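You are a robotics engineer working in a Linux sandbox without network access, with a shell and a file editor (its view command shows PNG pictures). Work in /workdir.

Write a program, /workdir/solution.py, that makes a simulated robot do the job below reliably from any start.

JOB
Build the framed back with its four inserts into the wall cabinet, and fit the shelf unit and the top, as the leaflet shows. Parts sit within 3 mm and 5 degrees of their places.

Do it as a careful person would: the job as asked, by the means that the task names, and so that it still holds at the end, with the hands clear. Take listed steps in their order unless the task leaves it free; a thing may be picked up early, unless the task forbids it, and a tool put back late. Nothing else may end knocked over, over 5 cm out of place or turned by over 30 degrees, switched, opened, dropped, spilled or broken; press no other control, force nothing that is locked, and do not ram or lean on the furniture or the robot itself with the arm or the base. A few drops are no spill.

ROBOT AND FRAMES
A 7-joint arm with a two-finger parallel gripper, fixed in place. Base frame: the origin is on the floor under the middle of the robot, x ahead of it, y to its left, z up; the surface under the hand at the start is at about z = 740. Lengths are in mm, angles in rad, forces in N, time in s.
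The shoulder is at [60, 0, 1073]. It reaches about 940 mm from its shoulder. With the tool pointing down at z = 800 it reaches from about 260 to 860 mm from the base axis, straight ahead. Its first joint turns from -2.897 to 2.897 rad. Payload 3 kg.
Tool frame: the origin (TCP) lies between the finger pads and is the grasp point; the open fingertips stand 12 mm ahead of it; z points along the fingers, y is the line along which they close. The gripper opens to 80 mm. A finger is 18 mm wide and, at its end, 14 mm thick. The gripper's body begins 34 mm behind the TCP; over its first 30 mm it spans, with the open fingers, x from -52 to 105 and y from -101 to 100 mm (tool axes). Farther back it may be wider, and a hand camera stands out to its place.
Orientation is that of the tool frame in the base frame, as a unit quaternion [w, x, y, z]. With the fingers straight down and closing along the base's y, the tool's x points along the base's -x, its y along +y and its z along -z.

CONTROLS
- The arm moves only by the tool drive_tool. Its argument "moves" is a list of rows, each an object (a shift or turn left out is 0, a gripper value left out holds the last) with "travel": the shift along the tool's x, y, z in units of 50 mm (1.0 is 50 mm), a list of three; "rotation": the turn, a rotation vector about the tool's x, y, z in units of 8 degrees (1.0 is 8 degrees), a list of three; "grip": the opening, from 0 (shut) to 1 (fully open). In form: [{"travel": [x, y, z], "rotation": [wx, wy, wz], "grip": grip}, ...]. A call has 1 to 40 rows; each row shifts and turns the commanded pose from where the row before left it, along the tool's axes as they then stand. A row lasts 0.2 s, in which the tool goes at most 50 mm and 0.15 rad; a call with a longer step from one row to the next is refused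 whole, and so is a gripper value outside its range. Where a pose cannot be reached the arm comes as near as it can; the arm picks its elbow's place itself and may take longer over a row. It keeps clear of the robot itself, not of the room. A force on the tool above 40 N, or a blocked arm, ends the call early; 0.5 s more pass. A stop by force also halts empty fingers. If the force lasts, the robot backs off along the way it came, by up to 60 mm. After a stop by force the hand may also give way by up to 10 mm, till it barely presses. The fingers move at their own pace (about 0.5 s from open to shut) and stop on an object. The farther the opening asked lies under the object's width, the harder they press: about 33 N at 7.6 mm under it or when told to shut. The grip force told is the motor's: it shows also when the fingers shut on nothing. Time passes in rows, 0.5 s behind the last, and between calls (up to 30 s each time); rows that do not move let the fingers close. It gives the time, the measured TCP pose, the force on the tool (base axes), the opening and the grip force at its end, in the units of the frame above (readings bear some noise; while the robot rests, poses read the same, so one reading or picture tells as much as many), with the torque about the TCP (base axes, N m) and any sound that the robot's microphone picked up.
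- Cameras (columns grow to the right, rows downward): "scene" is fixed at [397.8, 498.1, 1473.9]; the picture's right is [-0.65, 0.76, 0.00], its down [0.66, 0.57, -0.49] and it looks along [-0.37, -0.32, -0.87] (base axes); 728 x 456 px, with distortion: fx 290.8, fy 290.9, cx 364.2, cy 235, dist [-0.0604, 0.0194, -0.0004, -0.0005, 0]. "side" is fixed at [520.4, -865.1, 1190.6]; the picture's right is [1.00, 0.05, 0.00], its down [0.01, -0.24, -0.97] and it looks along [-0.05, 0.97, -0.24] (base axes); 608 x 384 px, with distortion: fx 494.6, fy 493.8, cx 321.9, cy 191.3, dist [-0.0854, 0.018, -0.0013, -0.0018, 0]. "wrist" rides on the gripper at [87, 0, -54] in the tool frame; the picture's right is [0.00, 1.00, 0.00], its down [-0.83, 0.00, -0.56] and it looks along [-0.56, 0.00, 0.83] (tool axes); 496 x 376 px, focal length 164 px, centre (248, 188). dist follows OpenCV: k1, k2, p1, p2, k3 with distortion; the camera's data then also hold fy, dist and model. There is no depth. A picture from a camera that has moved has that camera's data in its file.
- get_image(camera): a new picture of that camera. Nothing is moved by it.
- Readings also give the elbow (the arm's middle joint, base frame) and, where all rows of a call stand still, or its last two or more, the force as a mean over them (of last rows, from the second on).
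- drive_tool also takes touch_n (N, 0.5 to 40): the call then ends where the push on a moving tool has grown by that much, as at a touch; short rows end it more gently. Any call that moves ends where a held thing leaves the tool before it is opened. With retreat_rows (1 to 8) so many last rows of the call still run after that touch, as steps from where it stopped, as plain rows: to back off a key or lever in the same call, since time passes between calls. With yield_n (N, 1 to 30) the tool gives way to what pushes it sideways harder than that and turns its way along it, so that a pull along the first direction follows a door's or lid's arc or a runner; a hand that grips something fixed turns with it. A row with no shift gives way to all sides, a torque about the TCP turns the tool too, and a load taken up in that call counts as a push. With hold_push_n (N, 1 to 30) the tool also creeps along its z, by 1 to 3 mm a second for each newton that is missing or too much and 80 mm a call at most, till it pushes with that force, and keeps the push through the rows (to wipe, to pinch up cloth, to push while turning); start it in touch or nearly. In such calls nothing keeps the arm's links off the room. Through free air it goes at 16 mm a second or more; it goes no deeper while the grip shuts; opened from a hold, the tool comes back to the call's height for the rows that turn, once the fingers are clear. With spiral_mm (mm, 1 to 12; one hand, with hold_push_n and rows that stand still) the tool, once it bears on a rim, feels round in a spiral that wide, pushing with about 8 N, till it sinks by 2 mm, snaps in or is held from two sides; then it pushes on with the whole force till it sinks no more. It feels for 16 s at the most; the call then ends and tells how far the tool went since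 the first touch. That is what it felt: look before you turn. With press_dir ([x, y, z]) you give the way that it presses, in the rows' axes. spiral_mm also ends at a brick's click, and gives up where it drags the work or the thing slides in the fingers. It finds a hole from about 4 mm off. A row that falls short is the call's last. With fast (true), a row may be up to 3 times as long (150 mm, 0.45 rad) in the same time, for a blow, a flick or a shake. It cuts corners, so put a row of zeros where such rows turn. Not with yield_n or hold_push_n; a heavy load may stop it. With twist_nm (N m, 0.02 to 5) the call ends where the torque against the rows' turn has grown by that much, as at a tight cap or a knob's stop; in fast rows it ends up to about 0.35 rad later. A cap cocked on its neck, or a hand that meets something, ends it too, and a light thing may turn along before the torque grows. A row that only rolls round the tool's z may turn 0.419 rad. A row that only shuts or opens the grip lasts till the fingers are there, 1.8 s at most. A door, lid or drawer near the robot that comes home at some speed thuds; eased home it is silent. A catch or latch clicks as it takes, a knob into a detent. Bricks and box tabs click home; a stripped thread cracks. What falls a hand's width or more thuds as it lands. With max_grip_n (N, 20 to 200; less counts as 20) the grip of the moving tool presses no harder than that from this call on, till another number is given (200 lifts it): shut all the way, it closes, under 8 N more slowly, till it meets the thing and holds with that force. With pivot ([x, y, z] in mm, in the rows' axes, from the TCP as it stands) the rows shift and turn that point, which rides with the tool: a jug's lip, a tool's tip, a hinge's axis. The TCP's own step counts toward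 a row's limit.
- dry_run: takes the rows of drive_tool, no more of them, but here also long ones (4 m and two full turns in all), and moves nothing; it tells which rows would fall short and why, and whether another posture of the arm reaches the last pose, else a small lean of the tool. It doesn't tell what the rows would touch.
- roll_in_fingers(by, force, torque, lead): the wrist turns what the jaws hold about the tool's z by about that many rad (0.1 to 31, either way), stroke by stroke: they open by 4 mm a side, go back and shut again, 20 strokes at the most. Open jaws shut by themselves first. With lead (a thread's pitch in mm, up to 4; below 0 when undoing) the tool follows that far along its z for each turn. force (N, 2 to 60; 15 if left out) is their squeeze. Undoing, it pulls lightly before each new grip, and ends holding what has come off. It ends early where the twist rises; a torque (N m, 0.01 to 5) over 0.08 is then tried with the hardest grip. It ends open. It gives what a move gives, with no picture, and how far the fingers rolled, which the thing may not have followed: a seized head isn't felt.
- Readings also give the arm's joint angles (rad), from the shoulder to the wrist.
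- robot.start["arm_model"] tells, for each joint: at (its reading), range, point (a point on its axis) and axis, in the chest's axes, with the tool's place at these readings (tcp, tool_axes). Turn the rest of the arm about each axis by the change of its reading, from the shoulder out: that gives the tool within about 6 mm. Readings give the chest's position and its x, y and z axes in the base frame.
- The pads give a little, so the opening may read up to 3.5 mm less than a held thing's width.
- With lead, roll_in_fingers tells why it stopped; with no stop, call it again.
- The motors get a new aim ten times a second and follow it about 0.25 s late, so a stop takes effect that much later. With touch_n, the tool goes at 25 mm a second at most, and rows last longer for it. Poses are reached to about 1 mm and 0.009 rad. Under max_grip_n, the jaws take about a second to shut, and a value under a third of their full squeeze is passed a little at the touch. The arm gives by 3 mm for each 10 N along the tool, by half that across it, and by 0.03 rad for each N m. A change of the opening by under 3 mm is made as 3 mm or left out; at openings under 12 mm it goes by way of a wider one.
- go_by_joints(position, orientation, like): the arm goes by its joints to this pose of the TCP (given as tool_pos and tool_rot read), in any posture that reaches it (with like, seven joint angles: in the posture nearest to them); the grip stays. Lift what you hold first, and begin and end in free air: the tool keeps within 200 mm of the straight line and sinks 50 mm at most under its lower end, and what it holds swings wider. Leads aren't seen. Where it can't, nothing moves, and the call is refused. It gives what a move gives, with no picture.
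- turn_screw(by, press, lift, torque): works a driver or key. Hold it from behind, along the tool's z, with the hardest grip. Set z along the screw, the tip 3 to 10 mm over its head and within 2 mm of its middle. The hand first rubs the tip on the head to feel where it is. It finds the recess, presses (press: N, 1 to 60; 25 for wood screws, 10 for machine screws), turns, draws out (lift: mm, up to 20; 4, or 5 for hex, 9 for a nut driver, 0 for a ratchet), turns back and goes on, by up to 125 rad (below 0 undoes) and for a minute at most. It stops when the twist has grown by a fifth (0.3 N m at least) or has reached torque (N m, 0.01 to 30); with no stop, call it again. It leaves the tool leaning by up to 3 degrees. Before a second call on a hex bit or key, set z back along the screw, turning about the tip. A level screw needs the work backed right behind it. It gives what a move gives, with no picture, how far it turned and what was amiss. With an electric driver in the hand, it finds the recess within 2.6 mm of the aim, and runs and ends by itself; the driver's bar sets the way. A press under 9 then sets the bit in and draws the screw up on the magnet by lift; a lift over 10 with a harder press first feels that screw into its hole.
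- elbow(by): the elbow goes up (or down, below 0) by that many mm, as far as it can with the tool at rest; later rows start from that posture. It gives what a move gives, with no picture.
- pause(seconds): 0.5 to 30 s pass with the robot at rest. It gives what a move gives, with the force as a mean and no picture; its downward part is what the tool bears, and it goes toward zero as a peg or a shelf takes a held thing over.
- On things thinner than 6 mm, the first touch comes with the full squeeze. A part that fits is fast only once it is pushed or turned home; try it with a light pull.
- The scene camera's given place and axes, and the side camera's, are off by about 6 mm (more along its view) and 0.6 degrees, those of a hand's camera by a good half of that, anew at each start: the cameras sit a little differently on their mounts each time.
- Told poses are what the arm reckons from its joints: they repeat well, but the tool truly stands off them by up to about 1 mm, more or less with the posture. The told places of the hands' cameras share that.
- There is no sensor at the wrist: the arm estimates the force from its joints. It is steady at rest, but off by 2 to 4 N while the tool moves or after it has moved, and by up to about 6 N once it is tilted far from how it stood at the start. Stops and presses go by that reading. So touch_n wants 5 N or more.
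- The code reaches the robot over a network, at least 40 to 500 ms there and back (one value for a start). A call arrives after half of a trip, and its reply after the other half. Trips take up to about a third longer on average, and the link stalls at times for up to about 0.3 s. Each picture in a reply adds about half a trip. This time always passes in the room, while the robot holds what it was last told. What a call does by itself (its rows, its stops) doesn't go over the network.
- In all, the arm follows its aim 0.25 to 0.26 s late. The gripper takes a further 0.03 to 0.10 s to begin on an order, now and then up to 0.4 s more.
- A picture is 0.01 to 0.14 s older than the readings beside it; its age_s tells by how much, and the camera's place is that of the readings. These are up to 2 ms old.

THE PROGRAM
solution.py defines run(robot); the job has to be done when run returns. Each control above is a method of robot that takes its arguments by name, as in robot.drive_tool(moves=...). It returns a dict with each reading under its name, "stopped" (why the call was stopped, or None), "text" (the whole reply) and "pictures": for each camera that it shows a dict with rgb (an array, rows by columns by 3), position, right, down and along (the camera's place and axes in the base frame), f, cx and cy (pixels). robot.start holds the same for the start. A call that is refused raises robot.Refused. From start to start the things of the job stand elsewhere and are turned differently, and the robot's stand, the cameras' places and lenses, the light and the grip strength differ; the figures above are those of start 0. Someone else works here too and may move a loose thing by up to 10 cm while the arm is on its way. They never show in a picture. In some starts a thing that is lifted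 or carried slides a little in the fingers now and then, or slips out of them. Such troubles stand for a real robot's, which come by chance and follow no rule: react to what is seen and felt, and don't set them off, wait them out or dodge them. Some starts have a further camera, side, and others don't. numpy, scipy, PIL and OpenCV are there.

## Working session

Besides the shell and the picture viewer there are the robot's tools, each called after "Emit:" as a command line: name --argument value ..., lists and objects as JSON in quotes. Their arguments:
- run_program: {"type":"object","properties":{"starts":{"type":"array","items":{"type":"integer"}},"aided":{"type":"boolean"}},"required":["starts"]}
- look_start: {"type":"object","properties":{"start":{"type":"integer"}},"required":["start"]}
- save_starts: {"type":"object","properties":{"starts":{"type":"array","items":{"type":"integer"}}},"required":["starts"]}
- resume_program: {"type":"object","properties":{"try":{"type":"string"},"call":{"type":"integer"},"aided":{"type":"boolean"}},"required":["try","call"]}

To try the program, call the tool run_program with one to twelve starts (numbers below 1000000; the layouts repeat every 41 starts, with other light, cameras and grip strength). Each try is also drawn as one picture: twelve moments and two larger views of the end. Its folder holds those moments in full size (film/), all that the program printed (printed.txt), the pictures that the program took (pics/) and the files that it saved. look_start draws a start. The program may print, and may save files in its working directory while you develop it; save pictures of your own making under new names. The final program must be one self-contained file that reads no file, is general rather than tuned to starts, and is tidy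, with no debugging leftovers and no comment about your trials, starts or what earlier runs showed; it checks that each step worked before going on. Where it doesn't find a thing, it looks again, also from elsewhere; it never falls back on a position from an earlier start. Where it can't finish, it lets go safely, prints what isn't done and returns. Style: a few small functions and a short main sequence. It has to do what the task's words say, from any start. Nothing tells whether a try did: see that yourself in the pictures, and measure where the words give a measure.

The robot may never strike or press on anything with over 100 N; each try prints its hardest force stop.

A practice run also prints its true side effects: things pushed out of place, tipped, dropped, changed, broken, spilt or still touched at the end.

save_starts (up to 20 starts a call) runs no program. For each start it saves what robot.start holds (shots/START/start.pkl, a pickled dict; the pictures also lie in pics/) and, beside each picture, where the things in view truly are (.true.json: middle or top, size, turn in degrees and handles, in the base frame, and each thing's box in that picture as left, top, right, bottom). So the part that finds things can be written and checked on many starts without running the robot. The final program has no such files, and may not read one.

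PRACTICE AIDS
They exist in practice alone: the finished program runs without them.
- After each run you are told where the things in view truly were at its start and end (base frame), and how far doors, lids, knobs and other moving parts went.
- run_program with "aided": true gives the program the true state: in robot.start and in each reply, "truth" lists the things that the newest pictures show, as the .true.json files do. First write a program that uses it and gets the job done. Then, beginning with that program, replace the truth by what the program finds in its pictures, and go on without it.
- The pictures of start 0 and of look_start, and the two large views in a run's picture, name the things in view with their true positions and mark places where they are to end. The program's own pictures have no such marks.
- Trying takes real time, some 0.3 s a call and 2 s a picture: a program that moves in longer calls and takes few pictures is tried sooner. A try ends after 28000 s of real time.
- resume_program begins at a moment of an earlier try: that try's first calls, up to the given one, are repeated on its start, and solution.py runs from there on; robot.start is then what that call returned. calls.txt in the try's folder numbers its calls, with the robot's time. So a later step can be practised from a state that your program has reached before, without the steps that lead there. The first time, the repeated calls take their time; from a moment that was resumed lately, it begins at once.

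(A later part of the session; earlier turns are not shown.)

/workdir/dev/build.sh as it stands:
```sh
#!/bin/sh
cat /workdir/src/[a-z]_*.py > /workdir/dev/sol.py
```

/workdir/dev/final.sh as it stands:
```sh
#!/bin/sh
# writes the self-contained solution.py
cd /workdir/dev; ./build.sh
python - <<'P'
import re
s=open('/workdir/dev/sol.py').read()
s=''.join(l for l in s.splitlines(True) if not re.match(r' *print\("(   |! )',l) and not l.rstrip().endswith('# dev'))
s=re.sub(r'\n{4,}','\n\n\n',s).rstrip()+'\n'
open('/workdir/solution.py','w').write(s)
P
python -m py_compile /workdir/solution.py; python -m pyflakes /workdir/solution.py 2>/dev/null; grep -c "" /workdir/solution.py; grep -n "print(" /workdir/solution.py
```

Emit:
run_program --starts '[4155,4159,4160,4161,4162,4168,4169,4170,4171,4174,4175,4177]'

```text
start 4155: the program ran to its end; ended at 996 s after 621 calls; force stops 0; side effects: none; picture: runs/057_start4155/film.png
truly, at the start (base frame, mm): wall cabinet carcass middle [375.0, 443.0, 847.0], turned 110.0 degrees; long rail middle [252.0, 633.0, 755.0], turned 44.0 degrees; long rail middle [205.0, 701.0, 755.0], turned 49.0 degrees; tenoned rail middle [192.0, 628.0, 754.0], turned -135.0 degrees; long stile middle [154.0, 723.0, 828.0], turned 135.0 degrees; short muntin middle [78.0, 646.0, 785.0], turned -45.0 degrees; long stile middle [192.0, 761.0, 828.0], turned -45.0 degrees; short muntin middle [116.0, 684.0, 785.0], turned -45.0 degrees; cherry insert middle [624.0, 310.0, 777.0], turned -45.0 degrees; cherry insert middle [588.0, 274.0, 777.0], turned -45.0 degrees; cherry insert middle [553.0, 239.0, 777.0], turned -45.0 degrees; cherry insert middle [518.0, 204.0, 777.0], turned -45.0 degrees; shelf unit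 middle [750.0, 328.0, 788.0], turned 47.0 degrees; cabinet top board middle [539.0, 568.0, 759.0], turned -45.0 degrees
truly, at the end (base frame, mm): wall cabinet carcass middle [374.0, 443.0, 847.0], turned 111.0 degrees; long rail middle [417.0, 459.0, 762.0], turned -69.0 degrees; long rail middle [205.0, 701.0, 755.0], turned 49.0 degrees; tenoned rail middle [418.0, 459.0, 849.0], turned 111.0 degrees; long stile middle [465.0, 336.0, 849.0], turned -69.0 degrees; short muntin middle [78.0, 646.0, 785.0], turned -45.0 degrees; long stile middle [371.0, 583.0, 849.0], turned 109.0 degrees; short muntin middle [417.0, 459.0, 806.0], turned -69.0 degrees; cherry insert middle [394.0, 521.0, 805.0], turned 111.0 degrees; cherry insert middle [441.0, 398.0, 805.0], turned -69.0 degrees; cherry insert middle [553.0, 239.0, 777.0], turned -45.0 degrees; cherry insert middle [518.0, 204.0, 777.0], turned -45.0 degrees; shelf unit middle [345.0, 504.0, 798.0], turned 111.0 degrees; cabinet top board middle [539.0, 568.0, 759.0], turned -45.0 degrees
! practice drop high
! dropped stile at [159.84 716.48 908.14] home [153.98 722.73 828.34]
! found again stile [ 16.55  -5.01  19.57 -19.16  91.62 -11.69] [-0.94 -0.33 -0.06]
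! measured stile [16.01 -0.6  18.88 -3.32 93.84  3.13] [-1.   -0.   -0.07]
! stood up stile 0
! practice drop high
! dropped muntin at [ 77.76 646.4  896.78] home [ 77.48 646.12 785.48]
Not done, as the muntin is not found. Still to fit: muntin, insert, insert, top rail, top.
! end
real 1604 s, waiting 1091 s, 621 calls

start 4159: the program ran to its end; ended at 1570 s after 1012 calls; force stops 0; side effects: none; picture: runs/057_start4159/film.png
truly, at the start (base frame, mm): 
truly, at the end (base frame, mm): wall cabinet carcass middle [393.0, 358.0, 847.0], turned 142.0 degrees; long rail middle [422.0, 394.0, 762.0], turned -38.0 degrees; long rail middle [422.0, 395.0, 936.0], turned -38.0 degrees; tenoned rail middle [422.0, 395.0, 849.0], turned -38.0 degrees; long stile middle [526.0, 313.0, 849.0], turned -38.0 degrees; short muntin middle [422.0, 395.0, 892.0], turned 143.0 degrees; long stile middle [318.0, 476.0, 849.0], turned 141.0 degrees; short muntin middle [422.0, 395.0, 806.0], turned 142.0 degrees; cherry insert middle [473.0, 354.0, 805.0], turned 142.0 degrees; cherry insert middle [371.0, 435.0, 805.0], turned -38.0 degrees; cherry insert middle [473.0, 355.0, 891.0], turned 142.0 degrees; cherry insert middle [371.0, 435.0, 891.0], turned 142.0 degrees; shelf unit middle [337.0, 394.0, 798.0], turned 142.0 degrees; cabinet top board middle [394.0, 358.0, 964.0], turned 142.0 degrees
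 rail at [233.71 579.26 920.81] home [233.99 579.16 753.99]
! found again middle rail [ -0.43  -5.76   5.19  -0.15 127.39 127.16] [-0.  1.  0.]
! measured middle rail [  -0.34   22.23    4.5     0.1   126.87 -127.43] [-0. -1.  0.]
! stood up middle rail 3
! stood up middle rail 0
! practice drop high
! dropped shelf unit at [704.54 280.09 947.16] home [701.22 276.94 786.52]
! found again shelf unit [-10.2   -7.3    1.69  -0.04   0.05   0.42] [-0.  0.  1.]
! practice drop high
! dropped top rail at [184.95 610.97 921.8 ] home [183.65 609.85 753.9 ]
! end
real 2482 s, waiting 1805 s, 1012 calls

start 4160: the program ran to its end; ended at 1508 s after 905 calls; force stops 0; side effects: none; picture: runs/057_start4160/film.png
truly, at the start (base frame, mm): wall cabinet carcass middle [462.0, 295.0, 847.0], turned -45.0 degrees; long rail middle [417.0, 516.0, 755.0], turned 45.0 degrees; long rail middle [308.0, 576.0, 755.0], turned 41.0 degrees; tenoned rail middle [327.0, 506.0, 754.0], turned 48.0 degrees; long stile middle [225.0, 581.0, 828.0], turned 135.0 degrees; short muntin middle [148.0, 505.0, 785.0], turned -45.0 degrees; long stile middle [263.0, 619.0, 828.0], turned -45.0 degrees; short muntin middle [187.0, 543.0, 785.0], turned -45.0 degrees; cherry insert middle [694.0, 168.0, 777.0], turned -45.0 degrees; cherry insert middle [659.0, 133.0, 777.0], turned -45.0 degrees; cherry insert middle [624.0, 98.0, 777.0], turned -45.0 degrees; cherry insert middle [588.0, 62.0, 777.0], turned -45.0 degrees; shelf unit middle [809.0, 223.0, 788.0], turned -43.0 degrees; cabinet top board middle [629.0, 463.0, 759.0], turned -2.0 degrees
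truly, at the end (base frame, mm): wall cabinet carcass middle [464.0, 293.0, 847.0], turned -44.0 degrees; long rail middle [432.0, 260.0, 762.0], turned -44.0 degrees; long rail middle [432.0, 260.0, 936.0], turned 136.0 degrees; tenoned rail middle [432.0, 260.0, 849.0], turned 136.0 degrees; long stile middle [527.0, 168.0, 849.0], turned -45.0 degrees; short muntin middle [431.0, 261.0, 892.0], turned -44.0 degrees; long stile middle [337.0, 352.0, 849.0], turned 137.0 degrees; short muntin middle [432.0, 260.0, 806.0], turned -44.0 degrees; cherry insert middle [385.0, 305.0, 805.0], turned -44.0 degrees; cherry insert middle [479.0, 215.0, 805.0], turned 136.0 degrees; cherry insert middle [385.0, 306.0, 891.0], turned -44.0 degrees; cherry insert middle [478.0, 215.0, 891.0], turned 136.0 degrees; shelf unit middle [516.0, 251.0, 798.0], turned -44.0 degrees; cabinet top board middle [464.0, 293.0, 964.0], turned -44.0 degrees; split insert middle [849.0, 322.0, 742.0], turned -45.0 degrees
stile [-181.13    9.51    6.09   82.28   66.45   91.16] [ 0.37  0.93 -0.01]
! measured stile [-18.3   37.2    0.95 -66.54 -75.19  77.7 ] [-0.04 -1.    0.  ]
! stood up stile 0
! practice drop high
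! dropped muntin at [150.37 502.3  969.47] home [148.16 504.79 786.27]
! found again muntin [-145.51   35.26    6.94  -47.34   87.85  -70.21] [-0.27 -0.96 -0.02]
! measured muntin [-70.94  11.08   1.93 -72.69 -60.34  49.06] [ 0.14 -0.99 -0.01]
! stood up muntin 0
! practice drop high
! dropped top rail at [301.62 571.85 854.72] home [307.63 576.15 756.02]
! end
real 2368 s, waiting 1697 s, 905 calls

start 4161: the program ran to its end; ended at 1631 s after 980 calls; force stops 0; side effects: none; picture: runs/057_start4161/film.png
truly, at the start (base frame, mm): 
truly, at the end (base frame, mm): wall cabinet carcass middle [526.0, 333.0, 847.0], turned -62.0 degrees; long rail middle [485.0, 312.0, 762.0], turned -63.0 degrees; long rail middle [485.0, 312.0, 936.0], turned 117.0 degrees; tenoned rail middle [485.0, 312.0, 849.0], turned -63.0 degrees; long stile middle [424.0, 429.0, 849.0], turned 120.0 degrees; short muntin middle [485.0, 312.0, 892.0], turned -62.0 degrees; long stile middle [546.0, 195.0, 849.0], turned -63.0 degrees; short muntin middle [485.0, 312.0, 806.0], turned -62.0 degrees; cherry insert middle [455.0, 370.0, 805.0], turned 117.0 degrees; cherry insert middle [455.0, 371.0, 891.0], turned -63.0 degrees; cherry insert middle [516.0, 254.0, 805.0], turned 117.0 degrees; cherry insert middle [515.0, 254.0, 891.0], turned 117.0 degrees; shelf unit middle [562.0, 276.0, 798.0], turned -63.0 degrees; cabinet top board middle [526.0, 333.0, 964.0], turned -62.0 degrees; split insert middle [919.0, 322.0, 742.0], turned -45.0 degrees
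 6.54 -90.71  -0.     0.13] [-0.   -1.   -0.01]
! found again stile [182.15 -19.99   5.51 -54.55 -66.17  77.1 ] [ 0.07 -0.98  0.21]
! measured stile [182.16 -20.03   5.59 -55.71 -65.61  78.41] [ 0.04 -0.98  0.21]
! stood up stile 0
! stood up middle rail 2
! stood up middle rail 0
! practice drop high
! dropped shelf unit at [888.43 180.92 927.11] home [887.48 176.39 787.75]
! found again shelf unit [  3.09  18.18   0.2    0.05  -0.02 -20.15] [-0.  0.  1.]
! practice drop high
! dropped top rail at [388.44 589.03 829.6 ] home [390.63 590.53 755.  ]
! end
real 2508 s, waiting 1911 s, 980 calls

start 4162: the program ran to its end; ended at 1319 s after 859 calls; force stops 0; side effects: none; picture: runs/057_start4162/film.png
truly, at the start (base frame, mm): 
truly, at the end (base frame, mm): wall cabinet carcass middle [514.0, 422.0, 847.0], turned -54.0 degrees; long rail middle [476.0, 395.0, 762.0], turned -54.0 degrees; long rail middle [477.0, 395.0, 936.0], turned -54.0 degrees; tenoned rail middle [477.0, 395.0, 849.0], turned -54.0 degrees; long stile middle [554.0, 288.0, 849.0], turned -56.0 degrees; short muntin middle [476.0, 396.0, 892.0], turned -54.0 degrees; long stile middle [399.0, 502.0, 849.0], turned 126.0 degrees; short muntin middle [477.0, 395.0, 806.0], turned -54.0 degrees; cherry insert middle [438.0, 448.0, 805.0], turned 126.0 degrees; cherry insert middle [515.0, 342.0, 805.0], turned 126.0 degrees; cherry insert middle [438.0, 448.0, 891.0], turned -54.0 degrees; cherry insert middle [515.0, 343.0, 891.0], turned 126.0 degrees; shelf unit middle [558.0, 371.0, 798.0], turned -54.0 degrees; cabinet top board middle [514.0, 422.0, 964.0], turned -54.0 degrees; split insert middle [884.0, 428.0, 742.0], turned -45.0 degrees
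! practice drop high
! dropped stile at [259.05 687.8  933.  ] home [260.9  686.91 829.71]
! found again stile [ -64.    -90.02   48.49  -21.69 -101.    -27.12] [ 0.97  0.12 -0.21]
! measured stile [ -64.13  -90.75   47.83  -22.27 -100.65  -26.88] [ 0.97  0.11 -0.2 ]
! stood up stile 0
! practice drop high
! dropped middle rail at [365.57 643.66 837.23] home [370.91 648.11 755.78]
! practice drop high
! dropped top at [665.72 544.83 859.6 ] home [664.78 543.13 760.17]
! end
real 2215 s, waiting 1638 s, 859 calls

start 4168: the program ran to its end; ended at 1099 s after 582 calls; force stops 0; side effects: none; picture: runs/057_start4168/film.png
truly, at the start (base frame, mm): 
truly, at the end (base frame, mm): 
1.38   34.86  -80.38  -56.01   42.16] [ 0.12 -0.99 -0.04]
! put back
! stood up bottom rail 5
! put back
! stood up bottom rail 5
! put back
! stood up bottom rail 5
! put back
! stood up bottom rail 5
! put back
! stood up bottom rail 5
! put back
! stood up bottom rail 5
! put back
! stood up bottom rail 5
! put back
! stood up bottom rail 5
! put back
! stood up bottom rail 5
Not done, as the bottom rail does not go in. Still to fit: bottom rail, stile, stile, muntin, insert, insert, middle rail, shelf unit, muntin, insert, insert, top rail, top.
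! end
real 1342 s, waiting 905 s, 582 calls

start 4169: the program ran to its end; ended at 1502 s after 931 calls; force stops 0; side effects: none; picture: runs/057_start4169/film.png
truly, at the start (base frame, mm): wall cabinet carcass middle [408.0, 393.0, 847.0], turned -47.0 degrees; long rail middle [288.0, 583.0, 755.0], turned 42.0 degrees; long rail middle [211.0, 635.0, 755.0], turned 49.0 degrees; tenoned rail middle [248.0, 603.0, 754.0], turned 44.0 degrees; long stile middle [154.0, 652.0, 828.0], turned 135.0 degrees; short muntin middle [78.0, 576.0, 785.0], turned -45.0 degrees; long stile middle [192.0, 690.0, 828.0], turned -45.0 degrees; short muntin middle [116.0, 614.0, 785.0], turned -45.0 degrees; cherry insert middle [624.0, 239.0, 777.0], turned -45.0 degrees; cherry insert middle [588.0, 204.0, 777.0], turned -45.0 degrees; cherry insert middle [553.0, 168.0, 777.0], turned -45.0 degrees; cherry insert middle [518.0, 133.0, 777.0], turned -45.0 degrees; shelf unit middle [700.0, 292.0, 788.0], turned -47.0 degrees; cabinet top board middle [630.0, 538.0, 759.0], turned -143.0 degrees
truly, at the end (base frame, mm): wall cabinet carcass middle [410.0, 393.0, 847.0], turned -47.0 degrees; long rail middle [377.0, 361.0, 762.0], turned 133.0 degrees; long rail middle [377.0, 361.0, 936.0], turned -47.0 degrees; tenoned rail middle [378.0, 361.0, 849.0], turned -47.0 degrees; long stile middle [468.0, 265.0, 849.0], turned -47.0 degrees; short muntin middle [378.0, 361.0, 892.0], turned 133.0 degrees; long stile middle [287.0, 458.0, 849.0], turned 136.0 degrees; short muntin middle [378.0, 361.0, 806.0], turned -47.0 degrees; cherry insert middle [333.0, 409.0, 805.0], turned -47.0 degrees; cherry insert middle [422.0, 314.0, 805.0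], turned 133.0 degrees; cherry insert middle [332.0, 410.0, 891.0], turned -47.0 degrees; cherry insert middle [422.0, 314.0, 891.0], turned 133.0 degrees; shelf unit middle [461.0, 348.0, 798.0], turned -47.0 degrees; cabinet top board middle [410.0, 393.0, 964.0], turned -47.0 degrees; split insert middle [778.0, 393.0, 742.0], turned -45.0 degrees
56]
! found again stile [ 12.76   6.12  14.07 -89.7    2.45  -4.32] [ 0.02 -1.    0.01]
! measured stile [ 13.     5.69  13.78   0.3  122.44 123.7 ] [-0.07  1.    0.01]
! stood up stile 0
! practice drop high
! dropped muntin at [ 72.52 581.64 988.88] home [ 78.15 575.97 784.38]
! found again muntin [ 74.84 -57.79   2.23  63.02 -82.2  -87.57] [-0.09  1.   -0.  ]
! measured muntin [ 74.54 -58.41   0.83  58.15 -84.09 -83.77] [ 0.  1. -0.]
! stood up muntin 0
! practice drop high
! dropped top rail at [207.48 629.22 970.36] home [212.18 634.98 753.93]
! end
real 2280 s, waiting 1710 s, 931 calls

start 4170: the program ran to its end; ended at 953 s after 543 calls; force stops 0; side effects: none; picture: runs/057_start4170/film.png
truly, at the start (base frame, mm): 
truly, at the end (base frame, mm): wall cabinet carcass middle [503.0, 407.0, 847.0], turned -41.0 degrees; long rail middle [473.0, 372.0, 762.0], turned 139.0 degrees; long rail middle [222.0, 577.0, 755.0], turned 43.0 degrees; tenoned rail middle [472.0, 372.0, 849.0], turned 140.0 degrees; long stile middle [573.0, 286.0, 849.0], turned -43.0 degrees; short muntin middle [136.0, 515.0, 773.0], turned -147.0 degrees; long stile middle [372.0, 458.0, 849.0], turned 139.0 degrees; short muntin middle [473.0, 372.0, 806.0], turned -40.0 degrees; cherry insert middle [659.0, 204.0, 777.0], turned -45.0 degrees; cherry insert middle [423.0, 415.0, 805.0],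 turned -41.0 degrees; cherry insert middle [522.0, 329.0, 805.0], turned -41.0 degrees; cherry insert middle [553.0, 98.0, 777.0], turned -45.0 degrees; shelf unit middle [557.0, 368.0, 798.0], turned -41.0 degrees; cabinet top board middle [632.0, 524.0, 759.0], turned 133.0 degrees
! practice drop high
! dropped middle rail at [ 91.58 683.02 866.74] home [ 95.61 686.16 756.34]
! practice drop high
! dropped muntin at [106.54 546.11 883.77] home [113.16 540.32 787.16]
Not done, as the muntin is not found. Still to fit: muntin, insert, insert, top rail, top.
! end
real 1435 s, waiting 1009 s, 543 calls

start 4171: the program ran to its end; ended at 1553 s after 873 calls; force stops 0; side effects: none; picture: runs/057_start4171/film.png
truly, at the start (base frame, mm): wall cabinet carcass middle [517.0, 371.0, 847.0], turned 138.0 degrees; long rail middle [401.0, 522.0, 755.0], turned 44.0 degrees; long rail middle [321.0, 576.0, 755.0], turned 48.0 degrees; tenoned rail middle [374.0, 565.0, 754.0], turned 43.0 degrees; long stile middle [260.0, 617.0, 828.0], turned 135.0 degrees; short muntin middle [184.0, 540.0, 785.0], turned -45.0 degrees; long stile middle [298.0, 655.0, 828.0], turned -45.0 degrees; short muntin middle [222.0, 578.0, 785.0], turned -45.0 degrees; cherry insert middle [730.0, 204.0, 777.0], turned -45.0 degrees; cherry insert middle [694.0, 168.0, 777.0], turned -45.0 degrees; cherry insert middle [659.0, 133.0, 777.0], turned -45.0 degrees; cherry insert middle [624.0, 98.0, 777.0], turned -45.0 degrees; shelf unit middle [816.0, 250.0, 788.0], turned -139.0 degrees; cabinet top board middle [653.0, 471.0, 759.0], turned -41.0 degrees
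truly, at the end (base frame, mm): wall cabinet carcass middle [516.0, 372.0, 847.0], turned 138.0 degrees; long rail middle [547.0, 406.0, 762.0], turned 138.0 degrees; long rail middle [547.0, 406.0, 936.0], turned 138.0 degrees; tenoned rail middle [547.0, 406.0, 849.0], turned 139.0 degrees; long stile middle [448.0, 494.0, 849.0], turned 136.0 degrees; short muntin middle [547.0, 407.0, 892.0], turned 138.0 degrees; long stile middle [646.0, 319.0, 849.0], turned -42.0 degrees; short muntin middle [547.0, 406.0, 806.0], turned 138.0 degrees; cherry insert middle [596.0, 363.0, 805.0], turned 139.0 degrees; cherry insert middle [498.0, 450.0, 805.0], turned -41.0 degrees; cherry insert middle [595.0, 364.0, 891.0], turned 138.0 degrees; cherry insert middle [498.0, 450.0, 891.0], turned -41.0 degrees; shelf unit middle [462.0, 412.0, 798.0], turned 138.0 degrees; cabinet top board middle [517.0, 372.0, 964.0], turned 138.0 degrees
! practice drop high
! dropped middle rail at [367.67 559.65 909.17] home [374.26 565.73 754.35]
! practice drop high
! dropped top rail at [322.53 577.49 839.6 ] home [320.67 576.26 756.  ]
! practice drop high
! dropped top at [672.52 498.01 917.84] home [676.86 498.55 759.54]
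! end
real 2369 s, waiting 1787 s, 873 calls

start 4174: the program ran to its end; ended at 1479 s after 797 calls; force stops 0; side effects: none; picture: runs/057_start4174/film.png
truly, at the start (base frame, mm): 
truly, at the end (base frame, mm): wall cabinet carcass middle [407.0, 352.0, 847.0], turned 109.0 degrees; long rail middle [451.0, 367.0, 762.0], turned 109.0 degrees; long rail middle [451.0, 367.0, 936.0], turned 109.0 degrees; tenoned rail middle [451.0, 367.0, 849.0], turned -71.0 degrees; long stile middle [495.0, 242.0, 849.0], turned -71.0 degrees; short muntin middle [451.0, 367.0, 892.0], turned -70.0 degrees; long stile middle [407.0, 492.0, 849.0], turned 108.0 degrees; short muntin middle [451.0, 367.0, 806.0], turned 109.0 degrees; cherry insert middle [429.0, 429.0, 805.0], turned -71.0 degrees; cherry insert middle [472.0, 306.0, 805.0], turned 109.0 degrees; cherry insert middle [429.0, 429.0, 891.0], turned -70.0 degrees; cherry insert middle [473.0, 305.0, 891.0], turned 109.0 degrees; shelf unit middle [380.0, 413.0, 798.0], turned 109.0 degrees; cabinet top board middle [408.0, 351.0, 964.0], turned 109.0 degrees; split insert middle [813.0, 358.0, 742.0], turned -45.0 degrees
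! practice drop high
! dropped shelf unit at [739.09 244.59 947.44] home [746.54 250.52 788.48]
! found again shelf unit [-39.54   0.6    0.27   0.01  -0.14 -13.16] [ 0. -0.  1.]
! practice drop high
! dropped top rail at [276.05 601.73 878.92] home [267.83 593.36 755.92]
! practice drop high
! dropped top at [583.47 486.69 868.82] home [580.15 489.61 759.24]
! end
real 2240 s, waiting 1721 s, 797 calls

start 4175: the program ran to its end; ended at 1397 s after 725 calls; force stops 0; side effects: none; picture: runs/057_start4175/film.png
truly, at the start (base frame, mm): 
truly, at the end (base frame, mm): 
nd again muntin [600.17  71.78  15.95  66.93  72.54  72.51] [ 0.  1. -0.]
! measured muntin [605.35  73.14  16.26  68.58  70.05  70.04] [0. 1. 0.]
! found again muntin [ 300.47  -10.87   34.04    0.03 -178.8     0.01] [-0.  1.  0.]
! measured muntin [ 299.49  -11.18   34.32    0.03 -178.79    0.01] [0. 1. 0.]
! found again muntin [-1.99  1.46  0.75 -0.02  5.13  0.01] [-0.  1.  0.]
! measured muntin [ 0.28  1.02  0.19 -0.03  3.52  0.01] [-0.  1.  0.]
Not done, as the hand cannot get at the muntin. Still to fit: muntin, insert, insert, top rail, top.
! end
real 2016 s, waiting 1359 s, 725 calls

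start 4177: the program ran to its end; ended at 1710 s after 1027 calls; force stops 0; side effects: none; picture: runs/057_start4177/film.png
truly, at the start (base frame, mm): 
truly, at the end (base frame, mm): wall cabinet carcass middle [443.0, 434.0, 847.0], turned -43.0 degrees; long rail middle [412.0, 400.0, 762.0], turned -43.0 degrees; long rail middle [411.0, 400.0, 936.0], turned -43.0 degrees; tenoned rail middle [411.0, 401.0, 849.0], turned -43.0 degrees; long stile middle [315.0, 490.0, 849.0], turned 139.0 degrees; short muntin middle [411.0, 401.0, 892.0], turned -43.0 degrees; long stile middle [508.0, 310.0, 849.0], turned -44.0 degrees; short muntin middle [412.0, 400.0, 806.0], turned -43.0 degrees; cherry insert middle [364.0, 445.0, 805.0], turned -43.0 degrees; cherry insert middle [460.0, 356.0, 805.0], turned 137.0 degrees; cherry insert middle [364.0, 445.0, 891.0], turned -43.0 degrees; cherry insert middle [458.0, 356.0, 891.0], turned -43.0 degrees; shelf unit middle [496.0, 393.0, 798.0], turned -43.0 degrees; cabinet top board middle [442.0, 434.0, 964.0], turned -43.0 degrees; split insert middle [813.0, 428.0, 742.0], turned -45.0 degrees
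12.65  97.08] [-0.08  0.99 -0.12]
! measured stile [-20.87  -3.27  20.32  33.31 111.98  97.04] [-0.08  0.99 -0.11]
! stood up stile 0
! mistaken
! practice drop high
! dropped middle rail at [346.72 704.28 848.87] home [348.91 706.18 755.35]
! found again middle rail [72.91 36.76  5.36 86.44 -0.37 -0.3 ] [0.   1.   0.06]
! measured middle rail [ 72.58   8.75   6.76   0.5  131.08 122.86] [-0.    1.   -0.07]
! stood up middle rail 2
! stood up middle rail 0
! practice drop high
! dropped top rail at [305.3  580.81 848.64] home [306.26 580.52 756.25]
! end
real 2568 s, waiting 1889 s, 1027 calls
```

```bash
cd /workdir; for s in 4155 4170 4175; do echo == $s; awk '/dropped muntin/{f=1} f' runs/057_start$s/log.txt | grep -v "go_by\|drive\|travel" | cut -c1-170 | head -50; done; cat dev/t111.py
```

```text
== 4155
! dropped muntin at [ 77.76 646.4  896.78] home [ 77.48 646.12 785.48]
  #584 picture
  #588 picture
  #592 picture
   watch [('carcass', 0.83), ('top rail', 0.95)]
    muntin 4 0.31 0.45 [ -3. 547. 767.] [0.45 0.8  0.39]
    muntin 4 0.31 0.32 [ 56. 558. 760.] [-0.5   0.82  0.27]
    muntin 1 0.31 0.27 [-97. 667. 778.] [ 0.46 -0.32  0.83]
    muntin 4 0.31 0.45 [ -3. 547. 767.] [0.45 0.8  0.39]
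    muntin 4 0.31 0.32 [ 56. 558. 760.] [-0.5   0.82  0.27]
    muntin 1 0.31 0.27 [-97. 667. 778.] [ 0.46 -0.32  0.83]
    muntin 5 0.31 0.27 [ 74. 557. 746.] [ 0.48 -0.81 -0.33]
    muntin 0 0.31 0.33 [-122.  432.  788.] [-0.56  0.08  0.83]
    muntin 1 0.31 0.41 [-134.  454.  837.] [ 0.57 -0.68  0.46]
    muntin 5 0.31 0.37 [-110.  430.  788.] [ 0.56 -0.69 -0.46]
    muntin 5 0.31 0.27 [ 74. 557. 746.] [ 0.48 -0.81 -0.33]
    muntin 0 0.31 0.33 [-122.  432.  788.] [-0.56  0.08  0.83]
    muntin 1 0.31 0.41 [-134.  454.  837.] [ 0.57 -0.68  0.46]
    muntin 5 0.31 0.37 [-110.  430.  788.] [ 0.56 -0.69 -0.46]
    muntin 4 0.27 0.46 [177. 745. 760.] [-0.  1. -0.]
    muntin 4 0.19 0.48 [297. 508. 760.] [0. 1. 0.]
  #598 picture
  #602 picture
  #606 picture
   watch [('carcass', 0.81), ('top', 0.86), ('top rail', 0.96)]
    muntin 2 0.31 0.27 [-185.  966.  825.] [-0.84 -0.21 -0.5 ]
    muntin 2 0.31 0.31 [-53. 567. 816.] [-0.8   0.37 -0.46]
    muntin 4 0.31 0.52 [-76. 558. 781.] [ 0.55  0.81 -0.2 ]
    muntin 3 0.31 0.43 [-239.  370.  760.] [ 0.82 -0.54  0.17]
    muntin 5 0.31 0.27 [408. 334. 761.] [-0.32 -0.95  0.06]
    muntin 2 0.31 0.27 [-76. 588. 816.] [-0.93 -0.32  0.18]
    muntin 0 0.31 0.38 [-220.  441.  781.] [-0.04  0.47  0.88]
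    muntin 0 0.31 0.27 [338. 538. 819.] [-0.26  0.25  0.93]
    muntin 3 0.3 0.56 [ 75. 989. 754.] [ 0.79  0.61 -0.03]
    muntin 4 0.28 0.51 [176. 745. 760.] [0. 1. 0.]
    muntin 4 0.25 0.25 [246. 972. 760.] [-0.  1. -0.]
    muntin 4 0.24 0.5 [ 93. 663. 760.] [ 0.  1. -0.]
    muntin 4 0.19 0.45 [ 59. 982. 746.] [0. 1. 0.]
    muntin 4 0.18 0.44 [ -8. 911. 746.] [-0.  1. -0.]
    muntin 4 0.17 0.46 [-48. 871. 746.] [-0.  1. -0.]
    muntin 4 0.17 0.43 [-90. 830. 746.] [0. 1. 0.]
    muntin 4 0.14 0.4 [ 25. 945. 746.] [ 0.  1. -0.]
  #612 picture
  #616 picture
  #620 picture
   watch [('carcass', 0.8), ('top', 0.89), ('top rail', 0.96)]
    muntin 4 0.27 0.53 [176. 745. 760.] [-0.  1.  0.]
    muntin 4 0.25 0.52 [ 93. 663. 760.] [ 0.  1. -0.]
    muntin 4 0.21 0.49 [  95. 1016.  746.] [-0.  1. -0.]
    muntin 4 0.21 0.49 [ 60. 982. 746.] [0. 1. 0.]
== 4170
! dropped muntin at [106.54 546.11 883.77] home [113.16 540.32 787.16]
  #506 picture
  #510 picture
  #514 picture
   watch [('carcass', 0.62), ('top rail', 0.77)]
    muntin 0 0.45 0.41 [137. 495. 779.] [0.08 0.18 0.98]
    muntin 0 0.43 0.39 [142. 497. 787.] [-0.15 -0.44  0.88]
    muntin 3 0.4 0.73 [135. 512. 791.] [ 0.53 -0.75 -0.41]
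    muntin 0 0.39 0.35 [136. 499. 775.] [-0.54 -0.04  0.84]
    muntin 1 0.38 0.61 [146. 488. 798.] [-0.23  0.05  0.97]
    muntin 2 0.37 0.54 [126. 512. 793.] [-0.98  0.16  0.11]
    muntin 2 0.36 0.72 [136. 511. 790.] [-0.81  0.53  0.25]
    muntin 4 0.35 0.77 [141. 507. 779.] [-0.04  0.99 -0.11]
    muntin 1 0.34 0.3 [120. 511. 781.] [-0.4   0.22  0.89]
    muntin 4 0.32 0.32 [137. 518. 760.] [ 0.  1. -0.]
    muntin 4 0.32 0.91 [135. 516. 778.] [-0.11  0.95  0.3 ]
    muntin 2 0.31 0.35 [-74. 343. 764.] [-0.81  0.43  0.39]
    muntin 0 0.31 0.37 [ 26. 455. 771.] [-0.07 -0.66  0.75]
    muntin 5 0.31 0.41 [-56. 360. 779.] [-0.64 -0.75  0.18]
    muntin 1 0.31 0.33 [-84. 603. 817.] [-0.4  -0.19  0.9 ]
    muntin 0 0.31 0.4 [-65. 356. 788.] [-0.59 -0.47  0.66]
    muntin 4 0.31 0.38 [-67. 315. 778.] [ 0.38  0.79 -0.49]
    muntin 4 0.31 0.29 [-61. 346. 749.] [0.3  0.95 0.02]
    muntin 4 0.27 0.27 [215. 642. 760.] [-0.  1. -0.]
    muntin 4 0.18 0.62 [ 46. 534. 746.] [ 0.  1. -0.]
    muntin 4 0.15 0.43 [-11. 756. 760.] [ 0.  1. -0.]
    muntin 4 0.15 0.52 [-28. 751. 746.] [ 0.  1. -0.]
  #520 picture
  #524 picture
  #528 picture
   watch [('carcass', 0.6), ('top', 0.82), ('top rail', 0.78)]
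    muntin 1 0.31 0.27 [445. 475. 776.] [-0.52  0.27  0.81]
    muntin 0 0.31 0.27 [424. 477. 811.] [ 0.5  -0.17  0.85]
    muntin 5 0.31 0.35 [  2. 489. 777.] [-0.19 -0.84 -0.51]
    muntin 5 0.31 0.32 [-20. 474. 828.] [-0.46 -0.65 -0.6 ]
    muntin 2 0.31 0.38 [308. 218. 813.] [-0.61 -0.59 -0.53]
    muntin 1 0.31 0.39 [-51. 424. 798.] [ 0.47 -0.48  0.74]
    muntin 1 0.31 0.27 [-81. 455. 779.] [ 0.39 -0.09  0.92]
    muntin 3 0.3 0.72 [-58. 729. 753.] [1.   0.02 0.02]
    muntin 4 0.29 0.29 [128. 553. 760.] [ 0.  1. -0.]
    muntin 4 0.29 0.29 [213. 639. 760.] [0. 1. 0.]
    muntin 4 0.21 0.47 [ 97. 878. 746.] [0. 1. 0.]
    muntin 4 0.2 0.48 [ 51. 830. 746.] [-0.  1. -0.]
    muntin 4 0.18 0.5 [-88. 691. 746.] [ 0.  1. -0.]
    muntin 4 0.18 0.48 [-15. 763. 746.] [-0.  1. -0.]
    muntin 4 0.17 0.45 [-54. 725. 746.] [-0.  1. -0.]
    muntin 4 0.16 0.59 [ 42. 538. 746.] [ 0.  1. -0.]
    muntin 4 0.13 0.45 [330. 856. 760.] [0. 1. 0.]
  #534 picture
  #538 picture
== 4175
! dropped muntin at [155.64 497.28 886.89] home [148.45 504.73 785.79]
  #573 picture
  #577 picture
  #581 picture
   watch [('carcass', 0.76), ('top', 0.73), ('top rail', 0.97)]
    muntin 0 0.31 0.39 [138. 390. 803.] [-0.4   0.02  0.92]
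    muntin 0 0.31 0.39 [138. 390. 803.] [-0.4   0.02  0.92]
    muntin 1 0.31 0.69 [-69. 351. 814.] [0.41 0.08 0.91]
    muntin 3 0.31 0.39 [ 25. 429. 809.] [0.94 0.26 0.22]
    muntin 3 0.31 0.39 [ 24. 429. 754.] [ 0.7   0.72 -0.  ]
    muntin 1 0.31 0.27 [-11. 440. 801.] [ 0.47 -0.28  0.84]
    muntin 2 0.31 0.46 [ 39. 417. 759.] [-1.   -0.02 -0.05]
    muntin 1 0.31 0.69 [-69. 351. 814.] [0.41 0.08 0.91]
    muntin 3 0.31 0.39 [ 25. 429. 809.] [0.94 0.26 0.22]
    muntin 3 0.31 0.39 [ 24. 429. 754.] [ 0.7   0.72 -0.  ]
    muntin 1 0.31 0.27 [-11. 440. 801.] [ 0.47 -0.28  0.84]
    muntin 2 0.31 0.46 [ 39. 417. 759.] [-1.   -0.02 -0.05]
    muntin 4 0.27 0.52 [249. 604. 760.] [0. 1. 0.]
    muntin 4 0.25 0.52 [163. 520. 760.] [ 0.  1. -0.]
    muntin 4 0.24 0.24 [201. 556. 760.] [0. 1. 0.]
    muntin 4 0.2 0.78 [ 14. 567. 746.] [ 0.  1. -0.]
    muntin 4 0.18 0.71 [160. 420. 746.] [-0.  1. -0.]
  #587 picture
  #591 picture
  #595 picture
   watch [('carcass', 0.78), ('top', 0.82), ('top rail', 0.98)]
    muntin 5 0.31 0.27 [-47. 398. 759.] [-0.62 -0.72  0.3 ]
    muntin 4 0.31 0.31 [399. 370. 812.] [0.47 0.88 0.01]
    muntin 4 0.31 0.34 [-130.  288.  825.] [0.39 0.92 0.06]
    muntin 5 0.31 0.27 [-47. 398. 759.] [-0.62 -0.72  0.3 ]
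    muntin 4 0.31 0.31 [399. 370. 812.] [0.47 0.88 0.01]
    muntin 4 0.31 0.34 [-130.  288.  825.] [0.39 0.92 0.06]
    muntin 4 0.27 0.61 [474. 260. 760.] [ 0.  1. -0.]
    muntin 4 0.26 0.26 [199. 557. 760.] [ 0.  1. -0.]
    muntin 4 0.26 0.54 [249. 604. 760.] [-0.  1.  0.]
    muntin 4 0.25 0.52 [159. 526. 760.] [-0.  1.  0.]
    muntin 4 0.1 0.39 [ 54. 762. 746.] [-0.  1. -0.]
    muntin 4 0.08 0.34 [131. 840. 746.] [0. 1. 0.]
  #601 picture
  #605 picture
  #609 picture
   watch [('carcass', 0.8), ('top', 0.85), ('top rail', 0.98)]
    muntin 5 0.33 0.57 [595. 720. 808.] [-0.36 -0.69 -0.63]
    muntin 4 0.31 0.27 [-405.  994.  775.] [-0.66  0.74  0.1 ]
    muntin 0 0.31 0.27 [-473. 1017.  797.] [-0.32 -0.57  0.76]
    muntin 3 0.31 0.27 [-270.  -10.  789.] [ 0.9  -0.32  0.29]
    muntin 5 0.31 0.3 [267. -21. 758.] [ 0.59 -0.8   0.06]
    muntin 4 0.31 0.87 [654. 106. 760.] [ 0.  1. -0.]
    muntin 4 0.3 0.75 [516. 229. 760.] [ 0.  1. -0.]
    muntin 4 0.26 0.26 [471. 264. 760.] [0. 1. 0.]
"""t111.py RUN 'call numbers' cols scale [x0 x1 y0 y1]: crops of wrist pictures"""
from dv import *
run=sys.argv[1]; ids=eval(sys.argv[2]); cols=int(sys.argv[3]); z=float(sys.argv[4]); b=list(map(int,sys.argv[5:9])) or [0,496,0,330]
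L=rec.load('/workdir/runs/'+run)
ims=[]
for i in ids:
    im=cv2.resize(np.ascontiguousarray(L[i][2]['pictures']['wrist']['rgb'][b[2]:b[3],b[0]:b[1],::-1]),None,fx=z,fy=z,interpolation=cv2.INTER_CUBIC); cv2.putText(im,str(i),(4,18),0,0.6,(0,255,255),2); ims.append(im)
while len(ims)%cols: ims.append(0*ims[0])
cv2.imwrite('/workdir/tmp/a.png',np.vstack([np.hstack(ims[i:i+cols]) for i in range(0,len(ims),cols)]))
```

```bash
cd /workdir; awk '/STEP 0/{f=1} f' runs/057_start4168/log.txt | grep -v "go_by\|picture\| at \[ " | sed -e 's/T=\[[^]]*\]//' | cut -c1-150 | head -80
```

```text
STEP 0 bottom rail
   hold bottom rail 10.6 [-25.   0. -25.   0.   0.   0.] [ 0.  -1.5  0.   0.   0.   0. ]
  #29 drive t=59.3 p=[632.8, 285.8, 1139.8] F=[-0.4, 1.6, 0.6]  w=16.6 
   travel 32 2 [0, 60]
  #33 drive t=68.0 p=[400.6, 644.3, 925.9] F=[-0.5, 0.3, 0.4]  w=16.6 
   travel 31 2 [60, 80]
  #36 drive t=70.9 p=[400.3, 643.6, 985.6] F=[-0.7, -0.3, -0.3]  w=16.6 
  #39 drive t=78.6 p=[370.6, 710.4, 856.0] F=[0.1, -0.2, -1.0]  w=16.6 
   slid 0 22.6 22.6
   watch [('carcass', 0.88), ('top', 0.82), ('bottom rail', 0.97), ('middle rail', 0.95), ('top rail', 0.97)]
   far fit 0.98 [-0.16 -0.19  0.07  0.02  0.02  0.11]
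  #42 drive t=83.1 p=[370.6, 710.5, 806.1] F=[-0.3, 0.6, 0.2]  w=16.6 
   near fit 0.95 [-0.1   0.03 -0.05  0.03  0.02 -0.03]
  #45 drive t=87.2 p=[370.9, 711.2, 766.3] F=[-0.7, 0.9, 0.3]  w=16.6 
  #46 drive t=88.3 p=[370.9, 711.2, 766.2] F=[-1.0, 0.9, 0.8]  w=11.8 
   gripped 11.8 [-0.75  0.04 -0.17 -0.08  0.04 -0.06]
  #47 drive t=90.2 p=[370.2, 711.2, 796.0] F=[-1.6, 0.3, -1.2]  w=11.8 
  #48 drive t=91.2 p=[370.1, 710.9, 855.9] F=[-0.6, 0.0, -1.6]  w=11.8 
   travel 40 2 [140, 0]
  #49 drive t=93.8 p=[370.3, 711.2, 997.0] F=[0.1, -0.4, -0.8]  w=11.8 
  #51 drive t=96.8 p=[457.7, 571.7, 1084.9] F=[0.0, 0.3, 0.7]  w=0.0 
   travel 40 2 [0, 0]
   travel 40 2 [0, 0]
   travel 40 2 [0, 0]
   watch [('carcass', 0.82), ('top', 0.9), ('shelf unit', 0.84), ('top rail', 0.98)]
    bottom rail 4 0.47 0.43 [367. 428. 758.] [-0.12  0.98 -0.15]
    bottom rail 4 0.47 -0.07 [366. 426. 757.] [-0.12 -0.98  0.14]
    bottom rail 4 0.47 0.43 [368. 432. 757.] [0.12 0.99 0.01]
    bottom rail 4 0.47 0.69 [367. 430. 757.] [ 0.12 -0.99 -0.01]
    bottom rail 4 0.46 0.42 [365. 425. 757.] [-0.12  0.98 -0.17]
    bottom rail 4 0.46 -0.08 [366. 426. 757.] [-0.12 -0.98  0.14]
    bottom rail 4 0.46 0.42 [368. 431. 757.] [0.12 0.99 0.01]
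    bottom rail 4 0.46 1.14 [369. 432. 758.] [ 0.12 -0.99 -0.08]
    bottom rail 4 0.46 0.42 [368. 432. 757.] [0.12 0.99 0.02]
    bottom rail 4 0.46 0.68 [368. 431. 757.] [ 0.12 -0.99 -0.01]
    bottom rail 4 0.46 0.42 [367. 427. 758.] [-0.12  0.98 -0.15]
    bottom rail 4 0.46 -0.08 [367. 428. 758.] [-0.11 -0.98  0.14]
    bottom rail 4 0.45 0.41 [368. 431. 763.] [ 0.14  0.86 -0.49]
    bottom rail 4 0.45 -0.09 [368. 432. 758.] [ 0.12 -0.99  0.08]
    bottom rail 4 0.45 0.41 [366. 426. 758.] [-0.12  0.97 -0.21]
    bottom rail 4 0.45 -0.09 [366. 426. 757.] [-0.12 -0.98  0.14]
    bottom rail 5 0.45 1.1 [376. 445. 760.] [ 0.11 -0.98 -0.15]
    bottom rail 5 0.45 0.6 [376. 446. 759.] [0.12 0.99 0.06]
    bottom rail 4 0.45 1.05 [384. 462. 761.] [ 0.12  0.99 -0.05]
    bottom rail 4 0.45 0.59 [383. 460. 761.] [ 0.12 -0.99 -0.  ]
    bottom rail 4 0.43 0.92 [363. 420. 760.] [ 0.  1. -0.]
    bottom rail 4 0.43 0.52 [362. 420. 760.] [ 0. -1. -0.]
    bottom rail 0 0.41 0.16 [366. 444. 770.] [0. 0. 1.]
    bottom rail 4 0.41 0.45 [358. 412. 746.] [ 0.  1. -0.]
    bottom rail 4 0.41 1.01 [358. 412. 746.] [ 0. -1. -0.]
    bottom rail 2 0.31 0.36 [521. 357. 884.] [-0.77  0.61 -0.15]
    bottom rail 2 0.31 -0.1 [514. 356. 877.] [-0.71 -0.64  0.28]
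    bottom rail 2 0.31 -0.23 [530. 345. 865.] [-0.9  -0.42 -0.09]
    bottom rail 2 0.31 0.27 [531. 344. 864.] [-0.9   0.42  0.08]
    bottom rail 0 0.31 -0.13 [510. 415. 838.] [-0.44  0.3   0.85]
    bottom rail 5 0.31 -0.23 [550. 368. 818.] [-0.35 -0.84  0.41]
    bottom rail 5 0.31 0.27 [552. 365. 810.] [-0.43  0.84 -0.33]
    bottom rail 0 0.31 -0.19 [573. 556. 755.] [-0.  0.  1.]
    bottom rail 1 0.31 0.27 [505. 365. 830.] [ 0.49 -0.02 -0.87]
    bottom rail 1 0.31 -0.23 [503. 363. 829.] [ 0.49 -0.2   0.85]
    bottom rail 4 0.3 0.33 [622. 619. 760.] [0. 1. 0.]
    bottom rail 4 0.3 0.8 [621. 619. 760.] [ 0. -1. -0.]
    bottom rail 0 0.3 -0.2 [520. 491. 769.] [-0.  0.  1.]
    bottom rail 0 0.3 0.3 [630. 631. 755.] [0. 0. 1.]
    bottom rail 4 0.3 0.3 [492. 506. 760.] [ 0.  1. -0.]
    bottom rail 4 0.3 -0.2 [492. 506. 760.] [ 0. -1.  0.]
    bottom rail 0 0.3 -0.2 [499. 512. 755.] [-0.  0.  1.]
    bottom rail 4 0.3 -0.2 [428. 445. 759.] [-0.  1. -0.]
    bottom rail 4 0.3 -0.2 [429. 446. 759.] [-0. -1.  0.]
    bottom rail 0 0.3 0.43 [631. 617. 769.] [-0.  0.  1.]
    bottom rail 0 0.29 -0.21 [422. 437. 755.] [-0. -0.  1.]
    bottom rail 0 0.26 0.17 [417. 438. 769.] [0. 0. 1.]
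    bottom rail 4 0.26 -0.24 [578. 543. 760.] [0. 1. 0.]
    bottom rail 4 0.26 0.26 [578. 542. 760.] [ 0. -1.  0.]
! found again bottom rail [ -51.46 -146.08   35.11  -82.67  -56.97   41.25] [ 0.12 -0.99 -0.08]
   travel 37 2 [0, 0]
   travel 36 2 [0, 80]
  #70 drive t=135.4 p=[424.7, 390.6, 857.2] F=[-1.2, -0.4, -0.4]  w=0.0 
   travel 37 2 [80, 40]
  #73 drive t=138.4 p=[425.3, 390.1, 937.1] F=[-0.1, 1.1, -2.6]  w=0.0 
```

```bash
cd /workdir; dev/final.sh; cp solution.py bak/final_run058.py; cp -r src bak/src_run058; python -c "import solution; print('ok')"
```

```text
1813
1802:    print(f"Not done, as {trouble}. Still to fit: {', '.join(left) or 'nothing'}.")
ok
```

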